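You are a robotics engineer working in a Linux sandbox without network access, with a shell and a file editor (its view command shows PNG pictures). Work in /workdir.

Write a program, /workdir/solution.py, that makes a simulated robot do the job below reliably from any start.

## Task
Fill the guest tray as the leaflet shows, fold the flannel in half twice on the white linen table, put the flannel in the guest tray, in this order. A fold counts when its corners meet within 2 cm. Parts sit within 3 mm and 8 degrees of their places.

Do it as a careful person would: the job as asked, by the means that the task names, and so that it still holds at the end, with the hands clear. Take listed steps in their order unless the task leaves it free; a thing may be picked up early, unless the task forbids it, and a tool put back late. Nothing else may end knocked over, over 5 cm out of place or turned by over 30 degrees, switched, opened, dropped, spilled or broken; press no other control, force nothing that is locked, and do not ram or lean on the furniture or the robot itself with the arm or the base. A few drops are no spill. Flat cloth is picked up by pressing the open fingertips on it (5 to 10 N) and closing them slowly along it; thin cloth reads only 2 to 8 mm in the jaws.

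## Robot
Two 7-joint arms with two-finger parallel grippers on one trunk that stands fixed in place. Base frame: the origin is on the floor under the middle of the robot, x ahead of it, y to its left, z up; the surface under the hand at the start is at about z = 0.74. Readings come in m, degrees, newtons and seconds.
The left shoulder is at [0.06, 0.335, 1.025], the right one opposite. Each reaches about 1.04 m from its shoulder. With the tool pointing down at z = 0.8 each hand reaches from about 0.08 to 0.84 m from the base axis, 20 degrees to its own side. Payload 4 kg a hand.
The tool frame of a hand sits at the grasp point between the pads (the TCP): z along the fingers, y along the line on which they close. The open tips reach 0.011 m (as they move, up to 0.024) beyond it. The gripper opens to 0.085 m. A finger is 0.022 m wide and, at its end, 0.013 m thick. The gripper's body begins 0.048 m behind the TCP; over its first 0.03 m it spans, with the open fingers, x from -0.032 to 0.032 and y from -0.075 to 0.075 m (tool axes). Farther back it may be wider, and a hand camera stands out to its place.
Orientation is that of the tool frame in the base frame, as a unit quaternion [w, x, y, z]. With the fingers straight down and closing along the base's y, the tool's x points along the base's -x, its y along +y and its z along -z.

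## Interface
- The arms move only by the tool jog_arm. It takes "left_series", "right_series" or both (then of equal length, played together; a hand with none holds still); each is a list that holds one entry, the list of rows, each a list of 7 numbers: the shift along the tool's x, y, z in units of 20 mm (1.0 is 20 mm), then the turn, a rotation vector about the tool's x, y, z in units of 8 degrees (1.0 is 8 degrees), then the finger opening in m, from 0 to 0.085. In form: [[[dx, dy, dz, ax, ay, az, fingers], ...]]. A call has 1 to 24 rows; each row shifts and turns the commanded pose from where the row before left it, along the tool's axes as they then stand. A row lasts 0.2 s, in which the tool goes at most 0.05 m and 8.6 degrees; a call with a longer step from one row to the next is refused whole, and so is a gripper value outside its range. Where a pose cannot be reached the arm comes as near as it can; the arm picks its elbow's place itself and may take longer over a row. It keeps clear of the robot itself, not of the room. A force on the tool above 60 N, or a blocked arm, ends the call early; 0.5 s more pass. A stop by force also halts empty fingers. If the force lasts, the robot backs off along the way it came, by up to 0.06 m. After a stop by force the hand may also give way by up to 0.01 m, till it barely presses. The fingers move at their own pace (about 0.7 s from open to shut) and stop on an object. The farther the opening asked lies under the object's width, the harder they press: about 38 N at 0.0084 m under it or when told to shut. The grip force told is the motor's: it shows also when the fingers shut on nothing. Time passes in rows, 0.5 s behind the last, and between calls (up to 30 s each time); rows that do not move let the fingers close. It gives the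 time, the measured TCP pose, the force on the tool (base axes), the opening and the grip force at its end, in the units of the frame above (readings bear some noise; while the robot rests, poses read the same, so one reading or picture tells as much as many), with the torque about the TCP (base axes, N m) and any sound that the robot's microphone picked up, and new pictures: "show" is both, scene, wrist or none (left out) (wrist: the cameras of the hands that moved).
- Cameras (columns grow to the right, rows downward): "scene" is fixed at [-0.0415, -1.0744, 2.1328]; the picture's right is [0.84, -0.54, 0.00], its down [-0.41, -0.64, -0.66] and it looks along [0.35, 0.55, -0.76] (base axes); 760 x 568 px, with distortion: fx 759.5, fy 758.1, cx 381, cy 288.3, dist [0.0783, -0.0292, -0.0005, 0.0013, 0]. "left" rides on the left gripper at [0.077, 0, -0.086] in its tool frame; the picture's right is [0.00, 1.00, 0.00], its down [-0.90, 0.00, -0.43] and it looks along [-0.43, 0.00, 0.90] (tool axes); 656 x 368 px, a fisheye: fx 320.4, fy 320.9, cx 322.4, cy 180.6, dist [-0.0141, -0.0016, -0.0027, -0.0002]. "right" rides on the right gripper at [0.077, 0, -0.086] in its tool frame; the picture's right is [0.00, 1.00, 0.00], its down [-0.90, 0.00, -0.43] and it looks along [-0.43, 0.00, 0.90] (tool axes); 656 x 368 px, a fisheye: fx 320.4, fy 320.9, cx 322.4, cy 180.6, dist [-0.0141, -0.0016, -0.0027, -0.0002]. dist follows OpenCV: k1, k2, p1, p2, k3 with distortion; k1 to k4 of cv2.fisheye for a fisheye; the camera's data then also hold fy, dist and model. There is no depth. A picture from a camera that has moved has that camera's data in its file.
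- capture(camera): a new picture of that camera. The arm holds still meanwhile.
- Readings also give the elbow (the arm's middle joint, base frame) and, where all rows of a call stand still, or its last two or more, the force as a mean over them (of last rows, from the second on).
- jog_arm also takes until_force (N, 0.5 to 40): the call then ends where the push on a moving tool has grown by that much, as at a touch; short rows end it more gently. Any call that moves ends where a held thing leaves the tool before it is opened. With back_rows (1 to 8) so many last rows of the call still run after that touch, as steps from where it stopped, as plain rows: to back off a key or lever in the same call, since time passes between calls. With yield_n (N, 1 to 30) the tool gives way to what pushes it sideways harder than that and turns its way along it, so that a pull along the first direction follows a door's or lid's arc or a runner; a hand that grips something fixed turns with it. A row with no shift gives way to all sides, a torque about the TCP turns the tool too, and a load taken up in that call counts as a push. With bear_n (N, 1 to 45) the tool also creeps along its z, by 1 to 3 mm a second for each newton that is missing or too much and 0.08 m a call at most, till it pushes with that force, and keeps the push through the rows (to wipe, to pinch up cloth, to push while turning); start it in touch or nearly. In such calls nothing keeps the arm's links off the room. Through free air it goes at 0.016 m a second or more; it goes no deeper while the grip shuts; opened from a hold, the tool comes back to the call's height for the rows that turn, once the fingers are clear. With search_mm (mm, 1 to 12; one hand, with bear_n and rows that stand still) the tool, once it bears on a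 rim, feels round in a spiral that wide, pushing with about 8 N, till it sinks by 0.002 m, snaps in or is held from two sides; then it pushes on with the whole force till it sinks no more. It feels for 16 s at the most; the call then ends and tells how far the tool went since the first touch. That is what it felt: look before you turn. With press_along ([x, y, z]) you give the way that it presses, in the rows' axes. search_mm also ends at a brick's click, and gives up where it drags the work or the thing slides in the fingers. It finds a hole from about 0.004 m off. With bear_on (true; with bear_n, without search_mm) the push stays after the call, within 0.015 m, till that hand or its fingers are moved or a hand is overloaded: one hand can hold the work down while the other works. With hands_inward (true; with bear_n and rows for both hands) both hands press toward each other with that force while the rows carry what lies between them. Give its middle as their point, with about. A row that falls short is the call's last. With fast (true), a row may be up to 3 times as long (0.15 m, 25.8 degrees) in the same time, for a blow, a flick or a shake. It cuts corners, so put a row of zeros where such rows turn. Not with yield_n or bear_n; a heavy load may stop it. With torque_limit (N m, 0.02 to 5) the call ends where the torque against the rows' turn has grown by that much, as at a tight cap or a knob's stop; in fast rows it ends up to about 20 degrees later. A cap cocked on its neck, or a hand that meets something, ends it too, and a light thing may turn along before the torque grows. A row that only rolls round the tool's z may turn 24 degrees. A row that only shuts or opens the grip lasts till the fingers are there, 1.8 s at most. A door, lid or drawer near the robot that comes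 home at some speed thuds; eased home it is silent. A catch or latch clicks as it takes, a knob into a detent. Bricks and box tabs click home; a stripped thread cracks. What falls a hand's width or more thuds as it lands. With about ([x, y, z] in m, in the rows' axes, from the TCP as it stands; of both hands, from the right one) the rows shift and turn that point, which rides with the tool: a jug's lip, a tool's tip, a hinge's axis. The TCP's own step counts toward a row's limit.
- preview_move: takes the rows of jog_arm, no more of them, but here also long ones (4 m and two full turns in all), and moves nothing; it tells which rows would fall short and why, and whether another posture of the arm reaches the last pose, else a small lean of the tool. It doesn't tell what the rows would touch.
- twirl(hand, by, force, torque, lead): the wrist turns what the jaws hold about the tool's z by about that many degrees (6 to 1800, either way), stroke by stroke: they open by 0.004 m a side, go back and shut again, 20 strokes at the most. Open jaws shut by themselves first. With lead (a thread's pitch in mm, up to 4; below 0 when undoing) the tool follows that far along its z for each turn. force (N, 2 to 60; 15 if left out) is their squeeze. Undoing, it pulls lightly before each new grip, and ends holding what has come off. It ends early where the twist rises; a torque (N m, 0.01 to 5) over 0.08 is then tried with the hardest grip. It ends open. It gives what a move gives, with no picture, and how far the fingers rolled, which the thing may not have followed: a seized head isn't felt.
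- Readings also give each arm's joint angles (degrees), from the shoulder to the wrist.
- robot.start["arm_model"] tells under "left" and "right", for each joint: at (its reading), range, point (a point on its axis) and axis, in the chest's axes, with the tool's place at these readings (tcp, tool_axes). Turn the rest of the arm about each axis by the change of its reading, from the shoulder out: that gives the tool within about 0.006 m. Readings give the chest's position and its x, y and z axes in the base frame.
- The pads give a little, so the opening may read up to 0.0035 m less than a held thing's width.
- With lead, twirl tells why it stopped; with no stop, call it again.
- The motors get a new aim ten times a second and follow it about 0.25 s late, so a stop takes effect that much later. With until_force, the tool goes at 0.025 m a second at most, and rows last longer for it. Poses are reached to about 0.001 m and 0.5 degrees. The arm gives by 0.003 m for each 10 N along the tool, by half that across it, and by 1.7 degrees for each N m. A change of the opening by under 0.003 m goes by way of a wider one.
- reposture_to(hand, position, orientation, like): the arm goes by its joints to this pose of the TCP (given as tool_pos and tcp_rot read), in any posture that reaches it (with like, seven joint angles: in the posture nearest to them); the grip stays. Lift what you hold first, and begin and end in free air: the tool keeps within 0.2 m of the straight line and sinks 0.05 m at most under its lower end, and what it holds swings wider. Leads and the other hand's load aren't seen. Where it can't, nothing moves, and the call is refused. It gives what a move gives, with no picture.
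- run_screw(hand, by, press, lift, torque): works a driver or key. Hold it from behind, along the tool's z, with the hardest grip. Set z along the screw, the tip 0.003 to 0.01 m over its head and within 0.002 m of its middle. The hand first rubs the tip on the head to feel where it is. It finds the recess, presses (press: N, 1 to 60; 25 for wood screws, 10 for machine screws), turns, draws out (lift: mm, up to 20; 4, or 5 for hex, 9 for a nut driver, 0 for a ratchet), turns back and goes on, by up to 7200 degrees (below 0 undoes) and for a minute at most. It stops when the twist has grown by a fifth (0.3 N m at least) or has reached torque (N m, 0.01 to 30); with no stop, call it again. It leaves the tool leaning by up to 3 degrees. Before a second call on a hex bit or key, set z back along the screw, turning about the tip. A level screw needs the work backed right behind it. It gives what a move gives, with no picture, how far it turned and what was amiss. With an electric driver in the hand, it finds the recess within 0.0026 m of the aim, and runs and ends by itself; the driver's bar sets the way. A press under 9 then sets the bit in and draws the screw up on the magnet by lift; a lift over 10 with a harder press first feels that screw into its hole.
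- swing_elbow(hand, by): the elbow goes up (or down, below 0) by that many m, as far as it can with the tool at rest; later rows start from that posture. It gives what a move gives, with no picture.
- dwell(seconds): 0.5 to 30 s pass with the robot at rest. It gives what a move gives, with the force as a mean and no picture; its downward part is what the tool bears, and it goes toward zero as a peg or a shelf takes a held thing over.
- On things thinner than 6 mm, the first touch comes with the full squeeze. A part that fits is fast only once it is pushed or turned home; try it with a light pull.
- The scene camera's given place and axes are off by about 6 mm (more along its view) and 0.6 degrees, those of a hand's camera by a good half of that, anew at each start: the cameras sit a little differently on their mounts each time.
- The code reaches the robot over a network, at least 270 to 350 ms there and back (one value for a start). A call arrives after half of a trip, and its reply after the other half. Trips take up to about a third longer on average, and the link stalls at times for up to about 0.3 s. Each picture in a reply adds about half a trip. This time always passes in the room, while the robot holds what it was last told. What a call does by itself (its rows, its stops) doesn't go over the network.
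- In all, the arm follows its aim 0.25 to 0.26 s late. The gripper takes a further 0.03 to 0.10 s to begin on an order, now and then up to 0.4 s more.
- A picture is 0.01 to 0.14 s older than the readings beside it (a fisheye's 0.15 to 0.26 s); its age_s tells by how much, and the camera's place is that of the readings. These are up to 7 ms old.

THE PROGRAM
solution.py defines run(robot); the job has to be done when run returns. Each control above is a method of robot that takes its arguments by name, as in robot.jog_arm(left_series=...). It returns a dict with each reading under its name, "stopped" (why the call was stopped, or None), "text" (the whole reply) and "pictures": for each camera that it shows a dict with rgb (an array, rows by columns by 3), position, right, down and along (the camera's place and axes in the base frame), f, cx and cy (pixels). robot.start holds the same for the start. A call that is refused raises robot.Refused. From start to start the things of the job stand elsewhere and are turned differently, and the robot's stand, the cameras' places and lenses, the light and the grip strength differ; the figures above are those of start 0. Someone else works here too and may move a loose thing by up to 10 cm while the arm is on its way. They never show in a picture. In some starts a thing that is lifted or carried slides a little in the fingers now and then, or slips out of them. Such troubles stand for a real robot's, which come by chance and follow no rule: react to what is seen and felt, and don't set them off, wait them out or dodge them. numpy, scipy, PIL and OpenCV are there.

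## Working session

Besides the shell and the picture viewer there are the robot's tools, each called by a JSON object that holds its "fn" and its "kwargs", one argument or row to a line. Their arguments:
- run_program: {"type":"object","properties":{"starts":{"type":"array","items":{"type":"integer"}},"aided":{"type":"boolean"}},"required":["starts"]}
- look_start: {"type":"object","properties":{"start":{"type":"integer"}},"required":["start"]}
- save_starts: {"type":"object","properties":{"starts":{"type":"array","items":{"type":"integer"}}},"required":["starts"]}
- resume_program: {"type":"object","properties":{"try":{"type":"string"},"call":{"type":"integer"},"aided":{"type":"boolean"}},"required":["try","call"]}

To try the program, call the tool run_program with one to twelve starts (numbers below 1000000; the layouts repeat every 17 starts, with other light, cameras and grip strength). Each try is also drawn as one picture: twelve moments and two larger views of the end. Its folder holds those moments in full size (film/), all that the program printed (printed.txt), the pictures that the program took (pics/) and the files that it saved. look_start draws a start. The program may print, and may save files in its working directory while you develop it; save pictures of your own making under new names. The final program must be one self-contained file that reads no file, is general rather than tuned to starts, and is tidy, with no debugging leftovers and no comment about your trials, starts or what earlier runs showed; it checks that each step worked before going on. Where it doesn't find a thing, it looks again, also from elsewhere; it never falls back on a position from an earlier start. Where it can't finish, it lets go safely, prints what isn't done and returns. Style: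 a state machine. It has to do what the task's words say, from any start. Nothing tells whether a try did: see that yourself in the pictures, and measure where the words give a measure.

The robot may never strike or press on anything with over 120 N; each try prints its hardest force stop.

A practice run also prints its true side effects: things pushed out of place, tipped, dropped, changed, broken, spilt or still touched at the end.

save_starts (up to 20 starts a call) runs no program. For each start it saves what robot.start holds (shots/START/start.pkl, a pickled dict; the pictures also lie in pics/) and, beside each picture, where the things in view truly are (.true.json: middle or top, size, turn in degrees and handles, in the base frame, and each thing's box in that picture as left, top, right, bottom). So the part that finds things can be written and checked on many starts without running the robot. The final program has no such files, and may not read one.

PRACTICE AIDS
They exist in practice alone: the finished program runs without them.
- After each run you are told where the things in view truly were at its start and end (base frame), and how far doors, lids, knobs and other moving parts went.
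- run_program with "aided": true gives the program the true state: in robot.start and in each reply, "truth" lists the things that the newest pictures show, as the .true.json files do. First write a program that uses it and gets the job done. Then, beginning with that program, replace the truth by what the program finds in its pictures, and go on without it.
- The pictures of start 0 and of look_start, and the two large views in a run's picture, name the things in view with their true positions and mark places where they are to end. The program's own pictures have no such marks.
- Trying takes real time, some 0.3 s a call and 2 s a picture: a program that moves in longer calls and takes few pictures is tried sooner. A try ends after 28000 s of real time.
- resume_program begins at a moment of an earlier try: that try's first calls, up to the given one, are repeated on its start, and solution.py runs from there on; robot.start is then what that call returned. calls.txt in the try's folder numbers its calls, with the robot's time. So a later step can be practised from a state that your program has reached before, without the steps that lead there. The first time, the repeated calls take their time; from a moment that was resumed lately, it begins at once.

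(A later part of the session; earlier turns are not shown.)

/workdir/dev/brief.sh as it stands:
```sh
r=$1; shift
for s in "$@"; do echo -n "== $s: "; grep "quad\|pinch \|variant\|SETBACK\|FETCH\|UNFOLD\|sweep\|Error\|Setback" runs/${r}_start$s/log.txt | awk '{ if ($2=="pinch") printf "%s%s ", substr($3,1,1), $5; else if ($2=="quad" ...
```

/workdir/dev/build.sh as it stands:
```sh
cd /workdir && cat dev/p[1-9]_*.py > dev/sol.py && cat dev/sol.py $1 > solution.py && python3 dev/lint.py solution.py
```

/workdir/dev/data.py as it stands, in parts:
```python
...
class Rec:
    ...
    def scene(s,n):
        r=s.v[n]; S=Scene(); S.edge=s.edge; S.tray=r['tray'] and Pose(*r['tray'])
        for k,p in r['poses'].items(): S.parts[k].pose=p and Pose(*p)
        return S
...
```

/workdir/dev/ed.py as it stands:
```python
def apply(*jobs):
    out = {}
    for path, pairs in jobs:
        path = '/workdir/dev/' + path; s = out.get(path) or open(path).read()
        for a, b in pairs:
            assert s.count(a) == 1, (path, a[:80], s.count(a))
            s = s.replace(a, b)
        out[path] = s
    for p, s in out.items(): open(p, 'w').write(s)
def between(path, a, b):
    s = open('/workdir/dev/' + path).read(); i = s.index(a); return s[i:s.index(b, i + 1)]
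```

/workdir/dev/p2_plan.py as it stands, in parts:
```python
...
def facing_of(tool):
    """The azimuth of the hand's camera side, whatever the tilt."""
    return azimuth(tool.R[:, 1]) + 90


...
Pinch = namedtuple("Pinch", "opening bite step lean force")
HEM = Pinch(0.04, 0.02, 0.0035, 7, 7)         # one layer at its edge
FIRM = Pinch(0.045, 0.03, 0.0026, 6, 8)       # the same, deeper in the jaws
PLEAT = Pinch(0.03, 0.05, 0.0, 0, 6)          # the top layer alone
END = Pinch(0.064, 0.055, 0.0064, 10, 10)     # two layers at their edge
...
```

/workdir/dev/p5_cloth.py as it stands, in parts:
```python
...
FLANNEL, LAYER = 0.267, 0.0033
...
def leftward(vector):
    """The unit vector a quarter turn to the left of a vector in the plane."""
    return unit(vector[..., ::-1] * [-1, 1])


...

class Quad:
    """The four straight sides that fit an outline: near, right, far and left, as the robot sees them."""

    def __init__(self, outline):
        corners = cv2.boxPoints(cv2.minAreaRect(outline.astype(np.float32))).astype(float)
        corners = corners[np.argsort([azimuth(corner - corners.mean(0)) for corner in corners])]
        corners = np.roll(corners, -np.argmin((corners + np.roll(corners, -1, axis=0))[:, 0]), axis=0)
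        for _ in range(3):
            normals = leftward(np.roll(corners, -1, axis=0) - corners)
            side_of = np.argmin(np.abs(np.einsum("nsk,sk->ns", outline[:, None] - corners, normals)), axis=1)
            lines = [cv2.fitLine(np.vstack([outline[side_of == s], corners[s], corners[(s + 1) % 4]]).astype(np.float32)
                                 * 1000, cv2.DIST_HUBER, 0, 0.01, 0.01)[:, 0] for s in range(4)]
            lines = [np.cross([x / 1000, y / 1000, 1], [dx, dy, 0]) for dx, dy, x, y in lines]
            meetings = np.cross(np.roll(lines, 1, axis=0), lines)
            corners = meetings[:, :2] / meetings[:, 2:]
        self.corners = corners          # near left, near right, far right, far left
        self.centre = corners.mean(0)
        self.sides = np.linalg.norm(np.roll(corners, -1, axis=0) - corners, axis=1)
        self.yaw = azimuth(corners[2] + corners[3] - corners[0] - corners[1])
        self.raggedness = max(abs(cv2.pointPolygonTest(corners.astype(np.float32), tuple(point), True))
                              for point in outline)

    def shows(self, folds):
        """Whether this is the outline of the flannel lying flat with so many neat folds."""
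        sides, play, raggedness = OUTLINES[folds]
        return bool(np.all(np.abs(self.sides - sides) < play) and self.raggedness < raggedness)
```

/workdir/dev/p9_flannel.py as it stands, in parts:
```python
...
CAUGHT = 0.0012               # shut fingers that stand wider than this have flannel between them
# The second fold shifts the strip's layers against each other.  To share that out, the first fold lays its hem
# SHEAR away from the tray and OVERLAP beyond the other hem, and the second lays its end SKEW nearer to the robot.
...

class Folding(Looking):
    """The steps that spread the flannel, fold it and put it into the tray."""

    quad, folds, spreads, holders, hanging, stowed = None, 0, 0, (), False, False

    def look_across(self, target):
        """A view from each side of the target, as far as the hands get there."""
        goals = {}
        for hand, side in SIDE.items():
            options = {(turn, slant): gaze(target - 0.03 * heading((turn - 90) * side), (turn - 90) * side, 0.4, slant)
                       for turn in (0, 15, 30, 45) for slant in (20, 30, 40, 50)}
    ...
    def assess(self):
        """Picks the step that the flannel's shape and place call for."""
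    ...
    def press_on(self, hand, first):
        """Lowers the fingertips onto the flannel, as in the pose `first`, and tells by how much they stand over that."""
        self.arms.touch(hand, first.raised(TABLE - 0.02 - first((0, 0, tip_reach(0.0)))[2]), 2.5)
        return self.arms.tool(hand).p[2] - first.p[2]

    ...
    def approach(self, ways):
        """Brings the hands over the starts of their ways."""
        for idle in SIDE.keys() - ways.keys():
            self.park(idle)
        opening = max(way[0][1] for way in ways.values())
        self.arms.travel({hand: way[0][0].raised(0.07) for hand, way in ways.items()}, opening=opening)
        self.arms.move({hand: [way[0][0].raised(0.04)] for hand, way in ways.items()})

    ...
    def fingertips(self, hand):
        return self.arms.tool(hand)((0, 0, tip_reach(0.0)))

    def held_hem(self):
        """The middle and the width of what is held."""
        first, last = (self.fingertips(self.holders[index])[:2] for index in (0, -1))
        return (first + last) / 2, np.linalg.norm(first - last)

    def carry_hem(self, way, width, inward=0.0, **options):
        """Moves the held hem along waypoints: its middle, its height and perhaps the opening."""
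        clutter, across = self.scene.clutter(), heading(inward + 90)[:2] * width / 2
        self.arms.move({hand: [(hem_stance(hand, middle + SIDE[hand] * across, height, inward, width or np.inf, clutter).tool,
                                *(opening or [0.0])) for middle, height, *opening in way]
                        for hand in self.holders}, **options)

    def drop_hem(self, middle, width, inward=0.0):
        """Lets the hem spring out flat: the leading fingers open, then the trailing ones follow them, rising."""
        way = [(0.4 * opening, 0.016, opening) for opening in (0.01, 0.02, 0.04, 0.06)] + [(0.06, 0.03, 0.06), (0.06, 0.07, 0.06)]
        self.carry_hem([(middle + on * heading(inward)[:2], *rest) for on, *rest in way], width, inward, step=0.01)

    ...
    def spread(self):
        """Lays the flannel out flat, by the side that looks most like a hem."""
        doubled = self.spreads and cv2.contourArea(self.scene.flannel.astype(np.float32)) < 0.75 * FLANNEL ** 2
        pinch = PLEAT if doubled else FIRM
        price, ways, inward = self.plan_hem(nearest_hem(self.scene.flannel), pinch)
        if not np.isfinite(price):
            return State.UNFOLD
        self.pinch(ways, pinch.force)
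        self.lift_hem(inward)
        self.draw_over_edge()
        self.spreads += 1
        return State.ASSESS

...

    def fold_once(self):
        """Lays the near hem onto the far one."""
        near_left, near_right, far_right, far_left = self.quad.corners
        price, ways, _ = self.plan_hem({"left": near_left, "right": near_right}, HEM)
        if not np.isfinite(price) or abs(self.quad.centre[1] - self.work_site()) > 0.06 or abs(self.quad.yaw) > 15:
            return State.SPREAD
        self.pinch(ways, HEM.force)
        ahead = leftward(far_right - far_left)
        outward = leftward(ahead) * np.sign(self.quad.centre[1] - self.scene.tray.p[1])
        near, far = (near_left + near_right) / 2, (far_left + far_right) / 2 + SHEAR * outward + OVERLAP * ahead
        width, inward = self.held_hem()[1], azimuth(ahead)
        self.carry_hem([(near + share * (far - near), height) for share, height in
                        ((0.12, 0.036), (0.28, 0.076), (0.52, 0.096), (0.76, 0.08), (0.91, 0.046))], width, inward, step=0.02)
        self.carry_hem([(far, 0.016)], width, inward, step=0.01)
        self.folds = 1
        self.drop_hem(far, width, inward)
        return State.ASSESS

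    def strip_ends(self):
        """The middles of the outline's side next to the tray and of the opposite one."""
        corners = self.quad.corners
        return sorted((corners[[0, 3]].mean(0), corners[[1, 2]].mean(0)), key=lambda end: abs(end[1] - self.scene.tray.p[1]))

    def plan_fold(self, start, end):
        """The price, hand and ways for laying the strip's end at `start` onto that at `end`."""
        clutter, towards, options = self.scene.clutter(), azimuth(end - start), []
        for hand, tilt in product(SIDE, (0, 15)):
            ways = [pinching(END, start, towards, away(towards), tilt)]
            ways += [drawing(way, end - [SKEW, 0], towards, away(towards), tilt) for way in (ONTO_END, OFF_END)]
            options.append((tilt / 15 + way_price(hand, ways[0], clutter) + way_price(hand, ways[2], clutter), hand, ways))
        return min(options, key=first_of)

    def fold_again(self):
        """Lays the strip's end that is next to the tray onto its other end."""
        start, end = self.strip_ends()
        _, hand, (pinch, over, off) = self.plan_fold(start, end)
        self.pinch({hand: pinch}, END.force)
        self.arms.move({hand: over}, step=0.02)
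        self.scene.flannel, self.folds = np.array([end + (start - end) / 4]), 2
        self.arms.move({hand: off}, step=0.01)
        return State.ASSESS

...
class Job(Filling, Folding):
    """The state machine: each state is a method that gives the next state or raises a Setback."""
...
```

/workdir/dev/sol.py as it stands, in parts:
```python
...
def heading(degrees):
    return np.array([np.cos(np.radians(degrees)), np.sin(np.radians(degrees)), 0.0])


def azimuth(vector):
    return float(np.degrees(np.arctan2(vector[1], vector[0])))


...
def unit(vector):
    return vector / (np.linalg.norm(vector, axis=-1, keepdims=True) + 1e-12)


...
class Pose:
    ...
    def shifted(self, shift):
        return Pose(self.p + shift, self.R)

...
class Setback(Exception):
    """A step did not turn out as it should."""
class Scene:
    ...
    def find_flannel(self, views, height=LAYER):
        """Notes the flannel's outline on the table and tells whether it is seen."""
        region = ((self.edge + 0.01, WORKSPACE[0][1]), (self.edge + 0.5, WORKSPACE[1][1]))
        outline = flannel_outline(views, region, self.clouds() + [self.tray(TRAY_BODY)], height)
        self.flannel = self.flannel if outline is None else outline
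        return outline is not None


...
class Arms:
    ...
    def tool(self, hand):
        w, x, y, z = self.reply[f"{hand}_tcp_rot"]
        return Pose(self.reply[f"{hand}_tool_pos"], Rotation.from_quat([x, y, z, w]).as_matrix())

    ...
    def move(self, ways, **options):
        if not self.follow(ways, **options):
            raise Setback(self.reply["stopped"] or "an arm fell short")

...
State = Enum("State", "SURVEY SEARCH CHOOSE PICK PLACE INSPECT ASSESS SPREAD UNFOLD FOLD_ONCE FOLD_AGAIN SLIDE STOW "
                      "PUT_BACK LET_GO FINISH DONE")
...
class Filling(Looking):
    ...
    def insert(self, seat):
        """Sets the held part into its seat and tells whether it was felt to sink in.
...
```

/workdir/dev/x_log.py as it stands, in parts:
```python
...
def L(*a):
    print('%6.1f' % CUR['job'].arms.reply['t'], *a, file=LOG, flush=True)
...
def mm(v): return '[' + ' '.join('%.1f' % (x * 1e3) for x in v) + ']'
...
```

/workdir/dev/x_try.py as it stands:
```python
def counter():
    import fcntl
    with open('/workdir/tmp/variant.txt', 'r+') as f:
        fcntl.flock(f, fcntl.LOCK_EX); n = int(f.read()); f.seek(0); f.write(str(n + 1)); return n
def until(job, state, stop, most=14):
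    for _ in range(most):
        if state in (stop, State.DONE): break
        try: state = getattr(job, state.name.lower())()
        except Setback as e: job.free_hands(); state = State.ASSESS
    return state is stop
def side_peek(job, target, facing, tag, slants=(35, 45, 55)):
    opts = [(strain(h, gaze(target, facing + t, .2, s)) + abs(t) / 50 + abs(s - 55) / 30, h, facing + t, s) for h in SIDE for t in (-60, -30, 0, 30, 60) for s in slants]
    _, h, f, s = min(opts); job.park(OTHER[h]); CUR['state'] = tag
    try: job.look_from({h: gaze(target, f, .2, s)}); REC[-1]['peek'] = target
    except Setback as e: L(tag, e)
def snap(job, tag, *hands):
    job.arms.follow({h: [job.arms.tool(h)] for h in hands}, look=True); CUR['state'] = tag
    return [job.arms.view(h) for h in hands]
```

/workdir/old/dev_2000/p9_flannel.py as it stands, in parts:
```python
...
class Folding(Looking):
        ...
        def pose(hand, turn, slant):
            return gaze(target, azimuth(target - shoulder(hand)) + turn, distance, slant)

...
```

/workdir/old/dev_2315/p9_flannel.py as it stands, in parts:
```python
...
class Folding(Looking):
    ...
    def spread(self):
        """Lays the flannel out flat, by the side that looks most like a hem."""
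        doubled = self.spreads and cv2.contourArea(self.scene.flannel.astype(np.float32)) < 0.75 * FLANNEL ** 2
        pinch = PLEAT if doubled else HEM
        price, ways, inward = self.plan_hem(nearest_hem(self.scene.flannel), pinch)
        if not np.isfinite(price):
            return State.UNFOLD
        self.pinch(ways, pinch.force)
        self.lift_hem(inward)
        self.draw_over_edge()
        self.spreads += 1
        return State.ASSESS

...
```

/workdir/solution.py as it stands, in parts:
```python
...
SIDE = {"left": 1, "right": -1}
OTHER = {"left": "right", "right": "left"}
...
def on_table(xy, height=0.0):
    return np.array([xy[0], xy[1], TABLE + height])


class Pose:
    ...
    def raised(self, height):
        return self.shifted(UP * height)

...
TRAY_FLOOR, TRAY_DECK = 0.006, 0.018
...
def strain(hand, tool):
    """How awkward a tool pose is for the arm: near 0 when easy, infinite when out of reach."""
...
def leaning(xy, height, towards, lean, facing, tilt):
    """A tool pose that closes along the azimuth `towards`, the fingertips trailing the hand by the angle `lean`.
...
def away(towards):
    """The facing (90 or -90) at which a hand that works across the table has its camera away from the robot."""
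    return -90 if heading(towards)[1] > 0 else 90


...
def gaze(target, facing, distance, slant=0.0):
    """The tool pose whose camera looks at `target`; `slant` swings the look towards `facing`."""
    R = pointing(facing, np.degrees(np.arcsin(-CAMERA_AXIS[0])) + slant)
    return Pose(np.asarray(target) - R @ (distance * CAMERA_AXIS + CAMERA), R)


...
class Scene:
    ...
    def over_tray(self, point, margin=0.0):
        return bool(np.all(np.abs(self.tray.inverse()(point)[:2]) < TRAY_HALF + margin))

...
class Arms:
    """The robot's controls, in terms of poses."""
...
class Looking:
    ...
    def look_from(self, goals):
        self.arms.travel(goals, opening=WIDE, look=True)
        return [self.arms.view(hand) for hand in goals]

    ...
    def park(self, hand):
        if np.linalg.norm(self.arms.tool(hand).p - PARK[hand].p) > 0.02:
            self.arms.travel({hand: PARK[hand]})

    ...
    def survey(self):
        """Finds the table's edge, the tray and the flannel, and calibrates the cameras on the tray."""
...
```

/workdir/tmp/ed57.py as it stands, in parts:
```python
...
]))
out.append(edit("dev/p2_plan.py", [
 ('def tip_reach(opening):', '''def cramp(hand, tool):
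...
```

View /workdir/tmp/a.png

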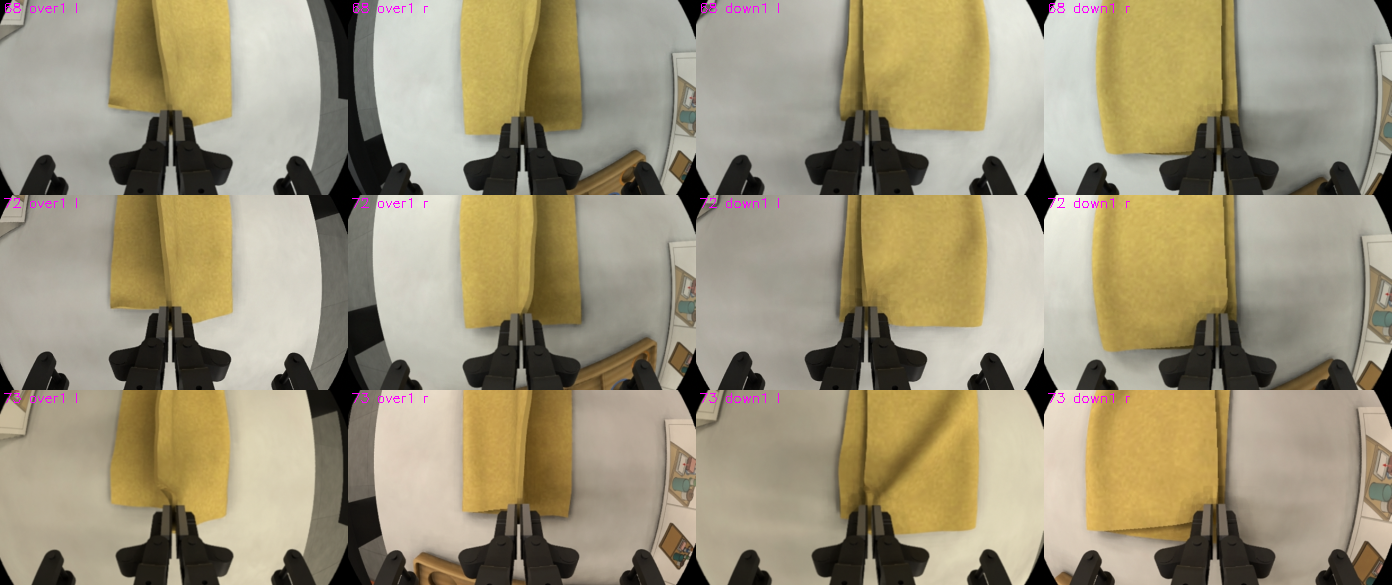

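```bash
cd /workdir; python3 dev/peek_show.py 056 6 table,tray 95 114 116 106 110 112 113 97 99 102 107
```

```text
(no output)
```

View /workdir/tmp/a.png

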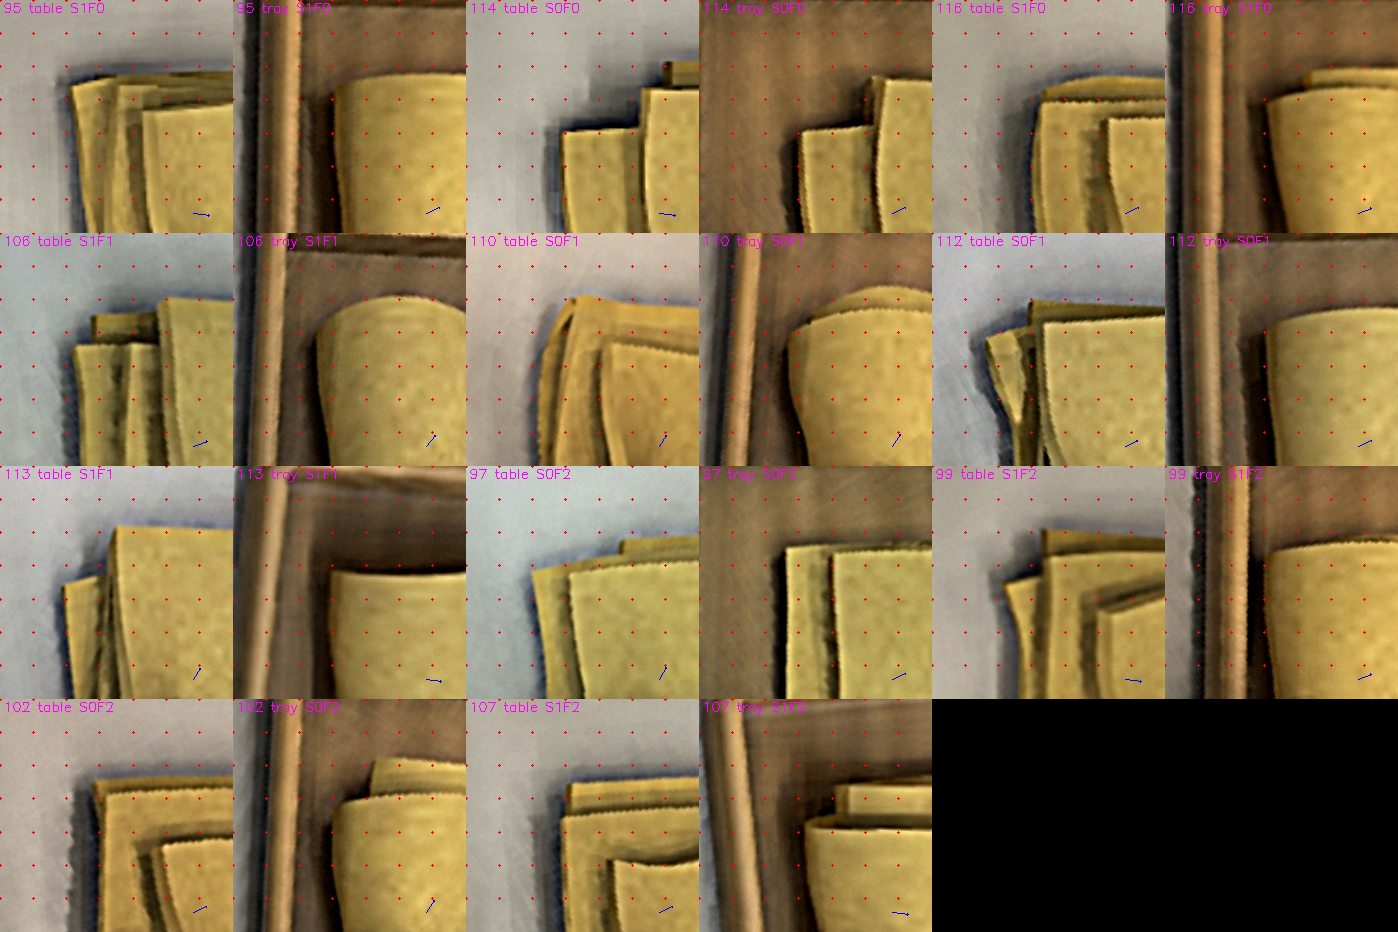

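```bash
cd /workdir; cp -r dev old/dev_0010; cat dev/ed.py; cat > tmp/e1.py <<'E'
import sys; sys.path.insert(0,'/workdir/dev')
from ed import *
apply(('p5_cloth.py',[('''class Quad:''','''def span_beside(outline, point, along, aside):
    """The outline's extent along a direction, a few centimetres to one side of a point; 0 if it isn't there."""
    on, off = np.array([along, aside]) @ (outline - point).T
    on = on[(off > 0.02) & (off < 0.045)]
    if len(on) < 20:
        return 0.0
    middle = (on.min() + on.max()) / 2
    return np.median(on[on >= middle]) - np.median(on[on <= middle])


class Quad:''')]),
('p2_plan.py',[('''HEM = Pinch(0.04, 0.02, 0.0035, 7, 7)         # one layer at its edge
FIRM = Pinch(0.045, 0.03, 0.0026, 6, 8)       # the same, deeper in the jaws
''','''HEM = Pinch(0.045, 0.032, 0.0026, 6, 8)       # one layer at its edge
''')]),
('p9_flannel.py',[(between('p9_flannel.py','# The second fold shifts','\n\nclass Folding'),'''DEPTHS = (0.131, 0.139)       # from the edge to the crease of a true first and second fold, just before it is let go
SKEW = 0.005                  # the second fold's end is carried this much too far from the robot, as it springs back
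'''),
('PLEAT if doubled else FIRM','PLEAT if doubled else HEM'),
(between('p9_flannel.py','        ahead = leftward(far_right - far_left)','    def strip_ends'),'''        (near, width), ahead = self.held_hem(), leftward(far_right - far_left)
        way = (far_left + far_right - near_left - near_right) / 2 - (2 * HEM.bite - 0.008) * ahead
        self.carry_hem([(near + share * way, height) for share, height in
                        ((0.08, 0.036), (0.25, 0.07), (0.5, 0.085), (0.75, 0.072), (0.9, 0.044))], width, azimuth(ahead), step=0.02)
        self.carry_hem([(near + way, 0.016)], width, azimuth(ahead), step=0.01, look=True)
        left, right = (self.shortfall(hand, ahead) for hand in ("left", "right"))
        far, inward = near + way + (left + right) / 2 * ahead, azimuth(ahead) + np.degrees((right - left) / width)
        self.carry_hem([(far, 0.016)], width, inward, step=0.01)
        self.folds = 1
        self.drop_hem(far, width, inward)
        return State.ASSESS

'''),
('''    def fold_once(self):''','''    def shortfall(self, hand, ahead):
        """How much farther the hand has to take what it is laying down, going by where the crease is seen to lie."""
        view, depth = self.arms.view(hand), DEPTHS[self.folds]
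        span = self.scene.find_flannel([view], 2 * LAYER) and span_beside(
            self.scene.flannel, self.fingertips(hand)[:2], ahead, heading(facing_of(view.tool))[:2])
        if abs(span - depth) > 0.025:
            raise Setback("the flannel has not folded over as it should")
        return 2 * (span - depth)

    def fold_once(self):'''),
('end - [SKEW, 0]','end + [SKEW, 0]'),
('''        self.arms.move({hand: over}, step=0.02)
        self.scene.flannel, self.folds = np.array([end + (start - end) / 4]), 2
        self.arms.move({hand: off}, step=0.01)
''','''        self.arms.move({hand: over}, step=0.02, look=True)
        ahead = unit(end - start)
        shift = np.r_[self.shortfall(hand, ahead) * ahead, 0]
        self.arms.move({hand: [over[-1][0].shifted(shift)]}, step=0.01)
        self.folds = 2
        self.arms.move({hand: [(pose.shifted(shift), opening) for pose, opening in off]}, step=0.01)
''')]))
E
python3 tmp/e1.py; sh dev/build.sh; cat > tmp/t71.py <<'E'
import sys; sys.path.insert(0,'/workdir/dev')
from data import *
for run,sts in (('056',(95,114,116,106,110,112,113,97,99,102,107)),('055',(68,72,73,76,78,79,80,82,85,89,90,93))):
  for st in sts:
    R=Rec(run,st); out=[]
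    for n,r in enumerate(R.v):
        if r['state'] in ('down1','down2'):
            S=R.scene(n); v=R.view(n); S.find_flannel([v],2*LAYER); a=heading(facing_of(v.tool))[:2]
            out.append('%s %s %.1f'%(r['state'],r['hand'][0],1e3*span_beside(S.flannel,v.tool((0,0,.024))[:2],leftward(a),a)))
    print(run,st,out)
E
python3 tmp/t71.py; grep -n "pinch" runs/056_start97/log.txt runs/056_start102/log.txt; grep -n quad runs/056_start102/log.txt
```

```text
def apply(*jobs):
    out = {}
    for path, pairs in jobs:
        path = '/workdir/dev/' + path; s = out.get(path) or open(path).read()
        for a, b in pairs:
            assert s.count(a) == 1, (path, a[:80], s.count(a))
            s = s.replace(a, b)
        out[path] = s
    for p, s in out.items(): open(p, 'w').write(s)
def between(path, a, b):
    s = open('/workdir/dev/' + path).read(); i = s.index(a); return s[i:s.index(b, i + 1)]
056 95 ['down2 l 145.6']
056 114 ['down2 l 132.2']
056 116 ['down2 l 142.5']
056 106 ['down2 l 148.4']
056 110 ['down2 l 148.6']
056 112 ['down2 l 145.3']
056 113 ['down2 l 147.6']
056 97 ['down2 l 130.4']
056 99 ['down2 l 145.5']
056 102 ['down2 l 147.1']
056 107 ['down2 l 141.1']
055 68 ['down1 l 136.1', 'down1 r 134.2', 'down2 l 130.8']
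055 72 ['down1 l 137.2', 'down1 r 132.2', 'down2 l 137.5']
055 73 ['down1 l 136.5', 'down1 r 130.6', 'down2 l 149.7']
055 76 ['down1 l 133.5', 'down1 r 133.8', 'down2 l 136.8']
055 78 ['down1 l 126.1', 'down1 r 128.7', 'down2 l 136.6']
055 79 ['down1 l 132.3', 'down1 r 129.6', 'down2 l 139.2']
055 80 ['down1 l 136.5', 'down1 r 134.9', 'down2 l 131.9']
055 82 ['down1 l 129.0', 'down1 r 130.5', 'down2 l 133.5']
055 85 ['down1 l 134.2', 'down1 r 131.6', 'down2 l 135.5']
055 89 ['down1 l 135.9', 'down1 r 133.6', 'down2 l 130.4']
055 90 []
055 93 ['down1 l 137.3', 'down1 r 133.5', 'down2 l 136.4']
runs/056_start97/log.txt:24:  71.1   pinch right gap 4.4 tip [476.2 228.0 745.2]
runs/056_start97/log.txt:27:  77.8   pinch left gap 7.7 tip [556.8 394.1 746.3]
runs/056_start97/log.txt:39: 114.3   pinch right gap 3.7 tip [419.4 158.3 745.9]
runs/056_start97/log.txt:42: 121.2   pinch left gap 4.0 tip [426.8 386.4 744.5]
runs/056_start97/log.txt:53: 157.4   pinch left gap 4.0 tip [428.0 365.9 744.2]
runs/056_start97/log.txt:56: 164.2   pinch right gap 3.7 tip [428.4 140.8 745.6]
runs/056_start97/log.txt:69: 200.7   pinch left gap 7.8 tip [600.8 174.5 744.6]
runs/056_start97/log.txt:83: 249.3   pinch left gap 60.5 tip [539.9 187.1 750.0]
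runs/056_start97/log.txt:90: 264.9   pinch left gap 11.3 tip [535.4 155.5 748.9]
runs/056_start102/log.txt:24:  65.4   pinch right gap 4.2 tip [585.0 112.3 746.8]
runs/056_start102/log.txt:27:  72.8   pinch left gap 5.1 tip [556.1 302.1 748.0]
runs/056_start102/log.txt:39: 110.3   pinch left gap 5.7 tip [438.4 409.6 744.0]
runs/056_start102/log.txt:42: 117.2   pinch right gap 4.4 tip [431.8 183.5 744.8]
runs/056_start102/log.txt:55: 153.2   pinch left gap 6.8 tip [610.8 219.9 747.0]
runs/056_start102/log.txt:67: 197.2   pinch left gap 60.0 tip [452.6 156.4 749.8]
runs/056_start102/log.txt:74: 216.1   pinch left gap 10.2 tip [462.2 127.5 749.9]
20:  54.8   quad 0 [617.7 224.0] [252.6 233.5 179.4 112.1] yaw 15.6 blunt 0 ragged 18.0 area 0.45 SPREAD
35:  98.3   quad 0 [536.0 294.7] [264.3 267.7 262.9 268.1] yaw -0.5 blunt 0 ragged 4.3 area 0.99 FOLD_ONCE
51: 134.7   quad 1 [612.5 301.7] [267.6 134.1 272.1 131.6] yaw -1.0 blunt 0 ragged 14.4 area 0.50 UNFOLD
59: 165.8   quad 2 [613.7 367.6] [135.9 132.1 149.9 141.2] yaw -2.1 blunt 0 ragged 5.0 area 0.27 SLIDE
70: 202.7   quad 2 [453.0 157.3] [137.4 132.9 148.9 140.3] yaw 17.3 blunt 0 ragged 5.7 area 0.27 STOW
78: 235.4   quad 2 [529.1 -73.4] [138.3 136.8 148.4 139.9] yaw 13.1 blunt 0 ragged 8.5 area 0.28 INSPECT
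```

```bash
cd /workdir; sed -i 's/^DEPTHS = (0.131, 0.139) /DEPTHS = (0.133, 0.141) /' dev/p9_flannel.py; cat >> dev/x_try.py <<'E'
def corner_peek(job, tag, side):
    cs = job.quad.corners; a, b = sorted((cs[[0, 3]].mean(0), cs[[1, 2]].mean(0)), key=lambda e: e[1] * side); out = unit(b - a); c = max(cs, key=lambda c: c @ (out + [1, 0]))
    z = TRAY_FLOOR * job.scene.over_tray(on_table(job.quad.centre)) + .007
    opts = [(strain(h, g) + abs(t) / 100, h, g) for h in SIDE for t in (-60, -30, 0, 30, 60) for g in [gaze(on_table(c - .035 * out - [.03, 0], z), azimuth(-out) + t, .19, 22)]]
    _, h, g = min(opts, key=first_of); job.park(OTHER[h]); CUR['state'] = tag
    try: job.look_from({h: g}); REC[-1]['corner'] = (on_table(c, z), out)
    except Setback as e: L(tag, e)
_shortfall = Job.shortfall
def shortfall(self, hand, ahead):
    st = CUR['state']; CUR['state'] = 'down%d' % (self.folds + 1)
    try: r = _shortfall(self, hand, ahead); L('  short', hand, '%.1f' % (r * 1e3)); return r
    finally: CUR['state'] = st
Job.shortfall = shortfall
E
cat > tmp/exp.py <<'E'
_drop = Job.drop_hem
def drop_hem(self, *a):
    if CUR['state'] == 'fold_once':
        snap(self, 'again1', *SIDE); CUR['state'] = 'fold_once'
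    _drop(self, *a)
Job.drop_hem = drop_hem
_move = Arms.move
def move(self, ways, **k):
    _move(self, ways, **k); j = CUR['job']
    if CUR.get('state') == 'fold_again' and k.get('step') == .01 and all(len(w) == 1 for w in ways.values()): snap(j, 'down2', *ways); CUR['state'] = 'fold_again'
Arms.move = move
def smooth(job, kind):
    crease, ends = job.strip_ends(); out = unit(ends - crease); far = leftward(out) * np.sign(leftward(out)[0]); t = azimuth(out); hand = 'left'
    at = lambda v, h, u=-.024: (leaning(ends + u * out + v * far, h, t, 0, away(t), 0), .012)
    job.approach({hand: [at(-.02 if kind == 'pat' else -.045, 0)]})
    if kind == 'pat':
        L('  pat', mm([job.press_on(hand, at(-.02, 0)[0])])); job.arms.move({hand: [job.arms.tool(hand)]}, still=3)
    else:
        job.arms.move({hand: [at(-.045, .018), at(-.03, .0155), at(.075, .0155)]}, step=.01)
    job.arms.move({hand: [job.arms.tool(hand).raised(.06)]})
def dev_run(job):
    n = counter(); L('variant', 'P%d' % (n % 2)); job.survey()
    if n % 2:
        _plan = job.plan_fold; job.plan_fold = lambda a, b: _plan(a + [.015, 0], b + [.015, 0])
    if not until(job, State.ASSESS, State.FOLD_ONCE, 8): return
    job.fold_once(); job.assess(); side = np.sign(job.quad.centre[1] - job.scene.tray.p[1])
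    if job.quad.sides[1::2].max() > .16: return
    job.fold_again(); state = job.assess(); corner_peek(job, 'table', side)
    if job.quad.sides.max() > .175: return
    smooth(job, 'pat'); corner_peek(job, 'pat', side)
    smooth(job, 'skim'); state = job.assess(); corner_peek(job, 'skim', side)
    if state is State.UNFOLD: return
    until(job, state, State.INSPECT, 7); corner_peek(job, 'tray', side); job.park('left'); job.park('right')
E
python3 - <<'E'
import re
p='/workdir/dev/brief.sh'; s=open(p).read()
s=s.replace('quad\\|pinch ','quad\\|  short \\|pinch ').replace('else if ($2=="quad")','else if ($2=="short") printf "[%s%+.0f] ", substr($3,1,1), $4; else if ($2=="quad")')
open(p,'w').write(s)
E
echo 0 > tmp/variant.txt; sh dev/build.sh "dev/x_log.py dev/x_try.py tmp/exp.py"; python3 dev/lint.py solution.py; python3 -c "print([n for n in range(117,200) if n%17 in (0,4,5,8,10,11,12,14)])"
```

```text
[119, 123, 124, 127, 129, 130, 131, 133, 136, 140, 141, 144, 146, 147, 148, 150, 153, 157, 158, 161, 163, 164, 165, 167, 170, 174, 175, 178, 180, 181, 182, 184, 187, 191, 192, 195, 197, 198, 199]
```

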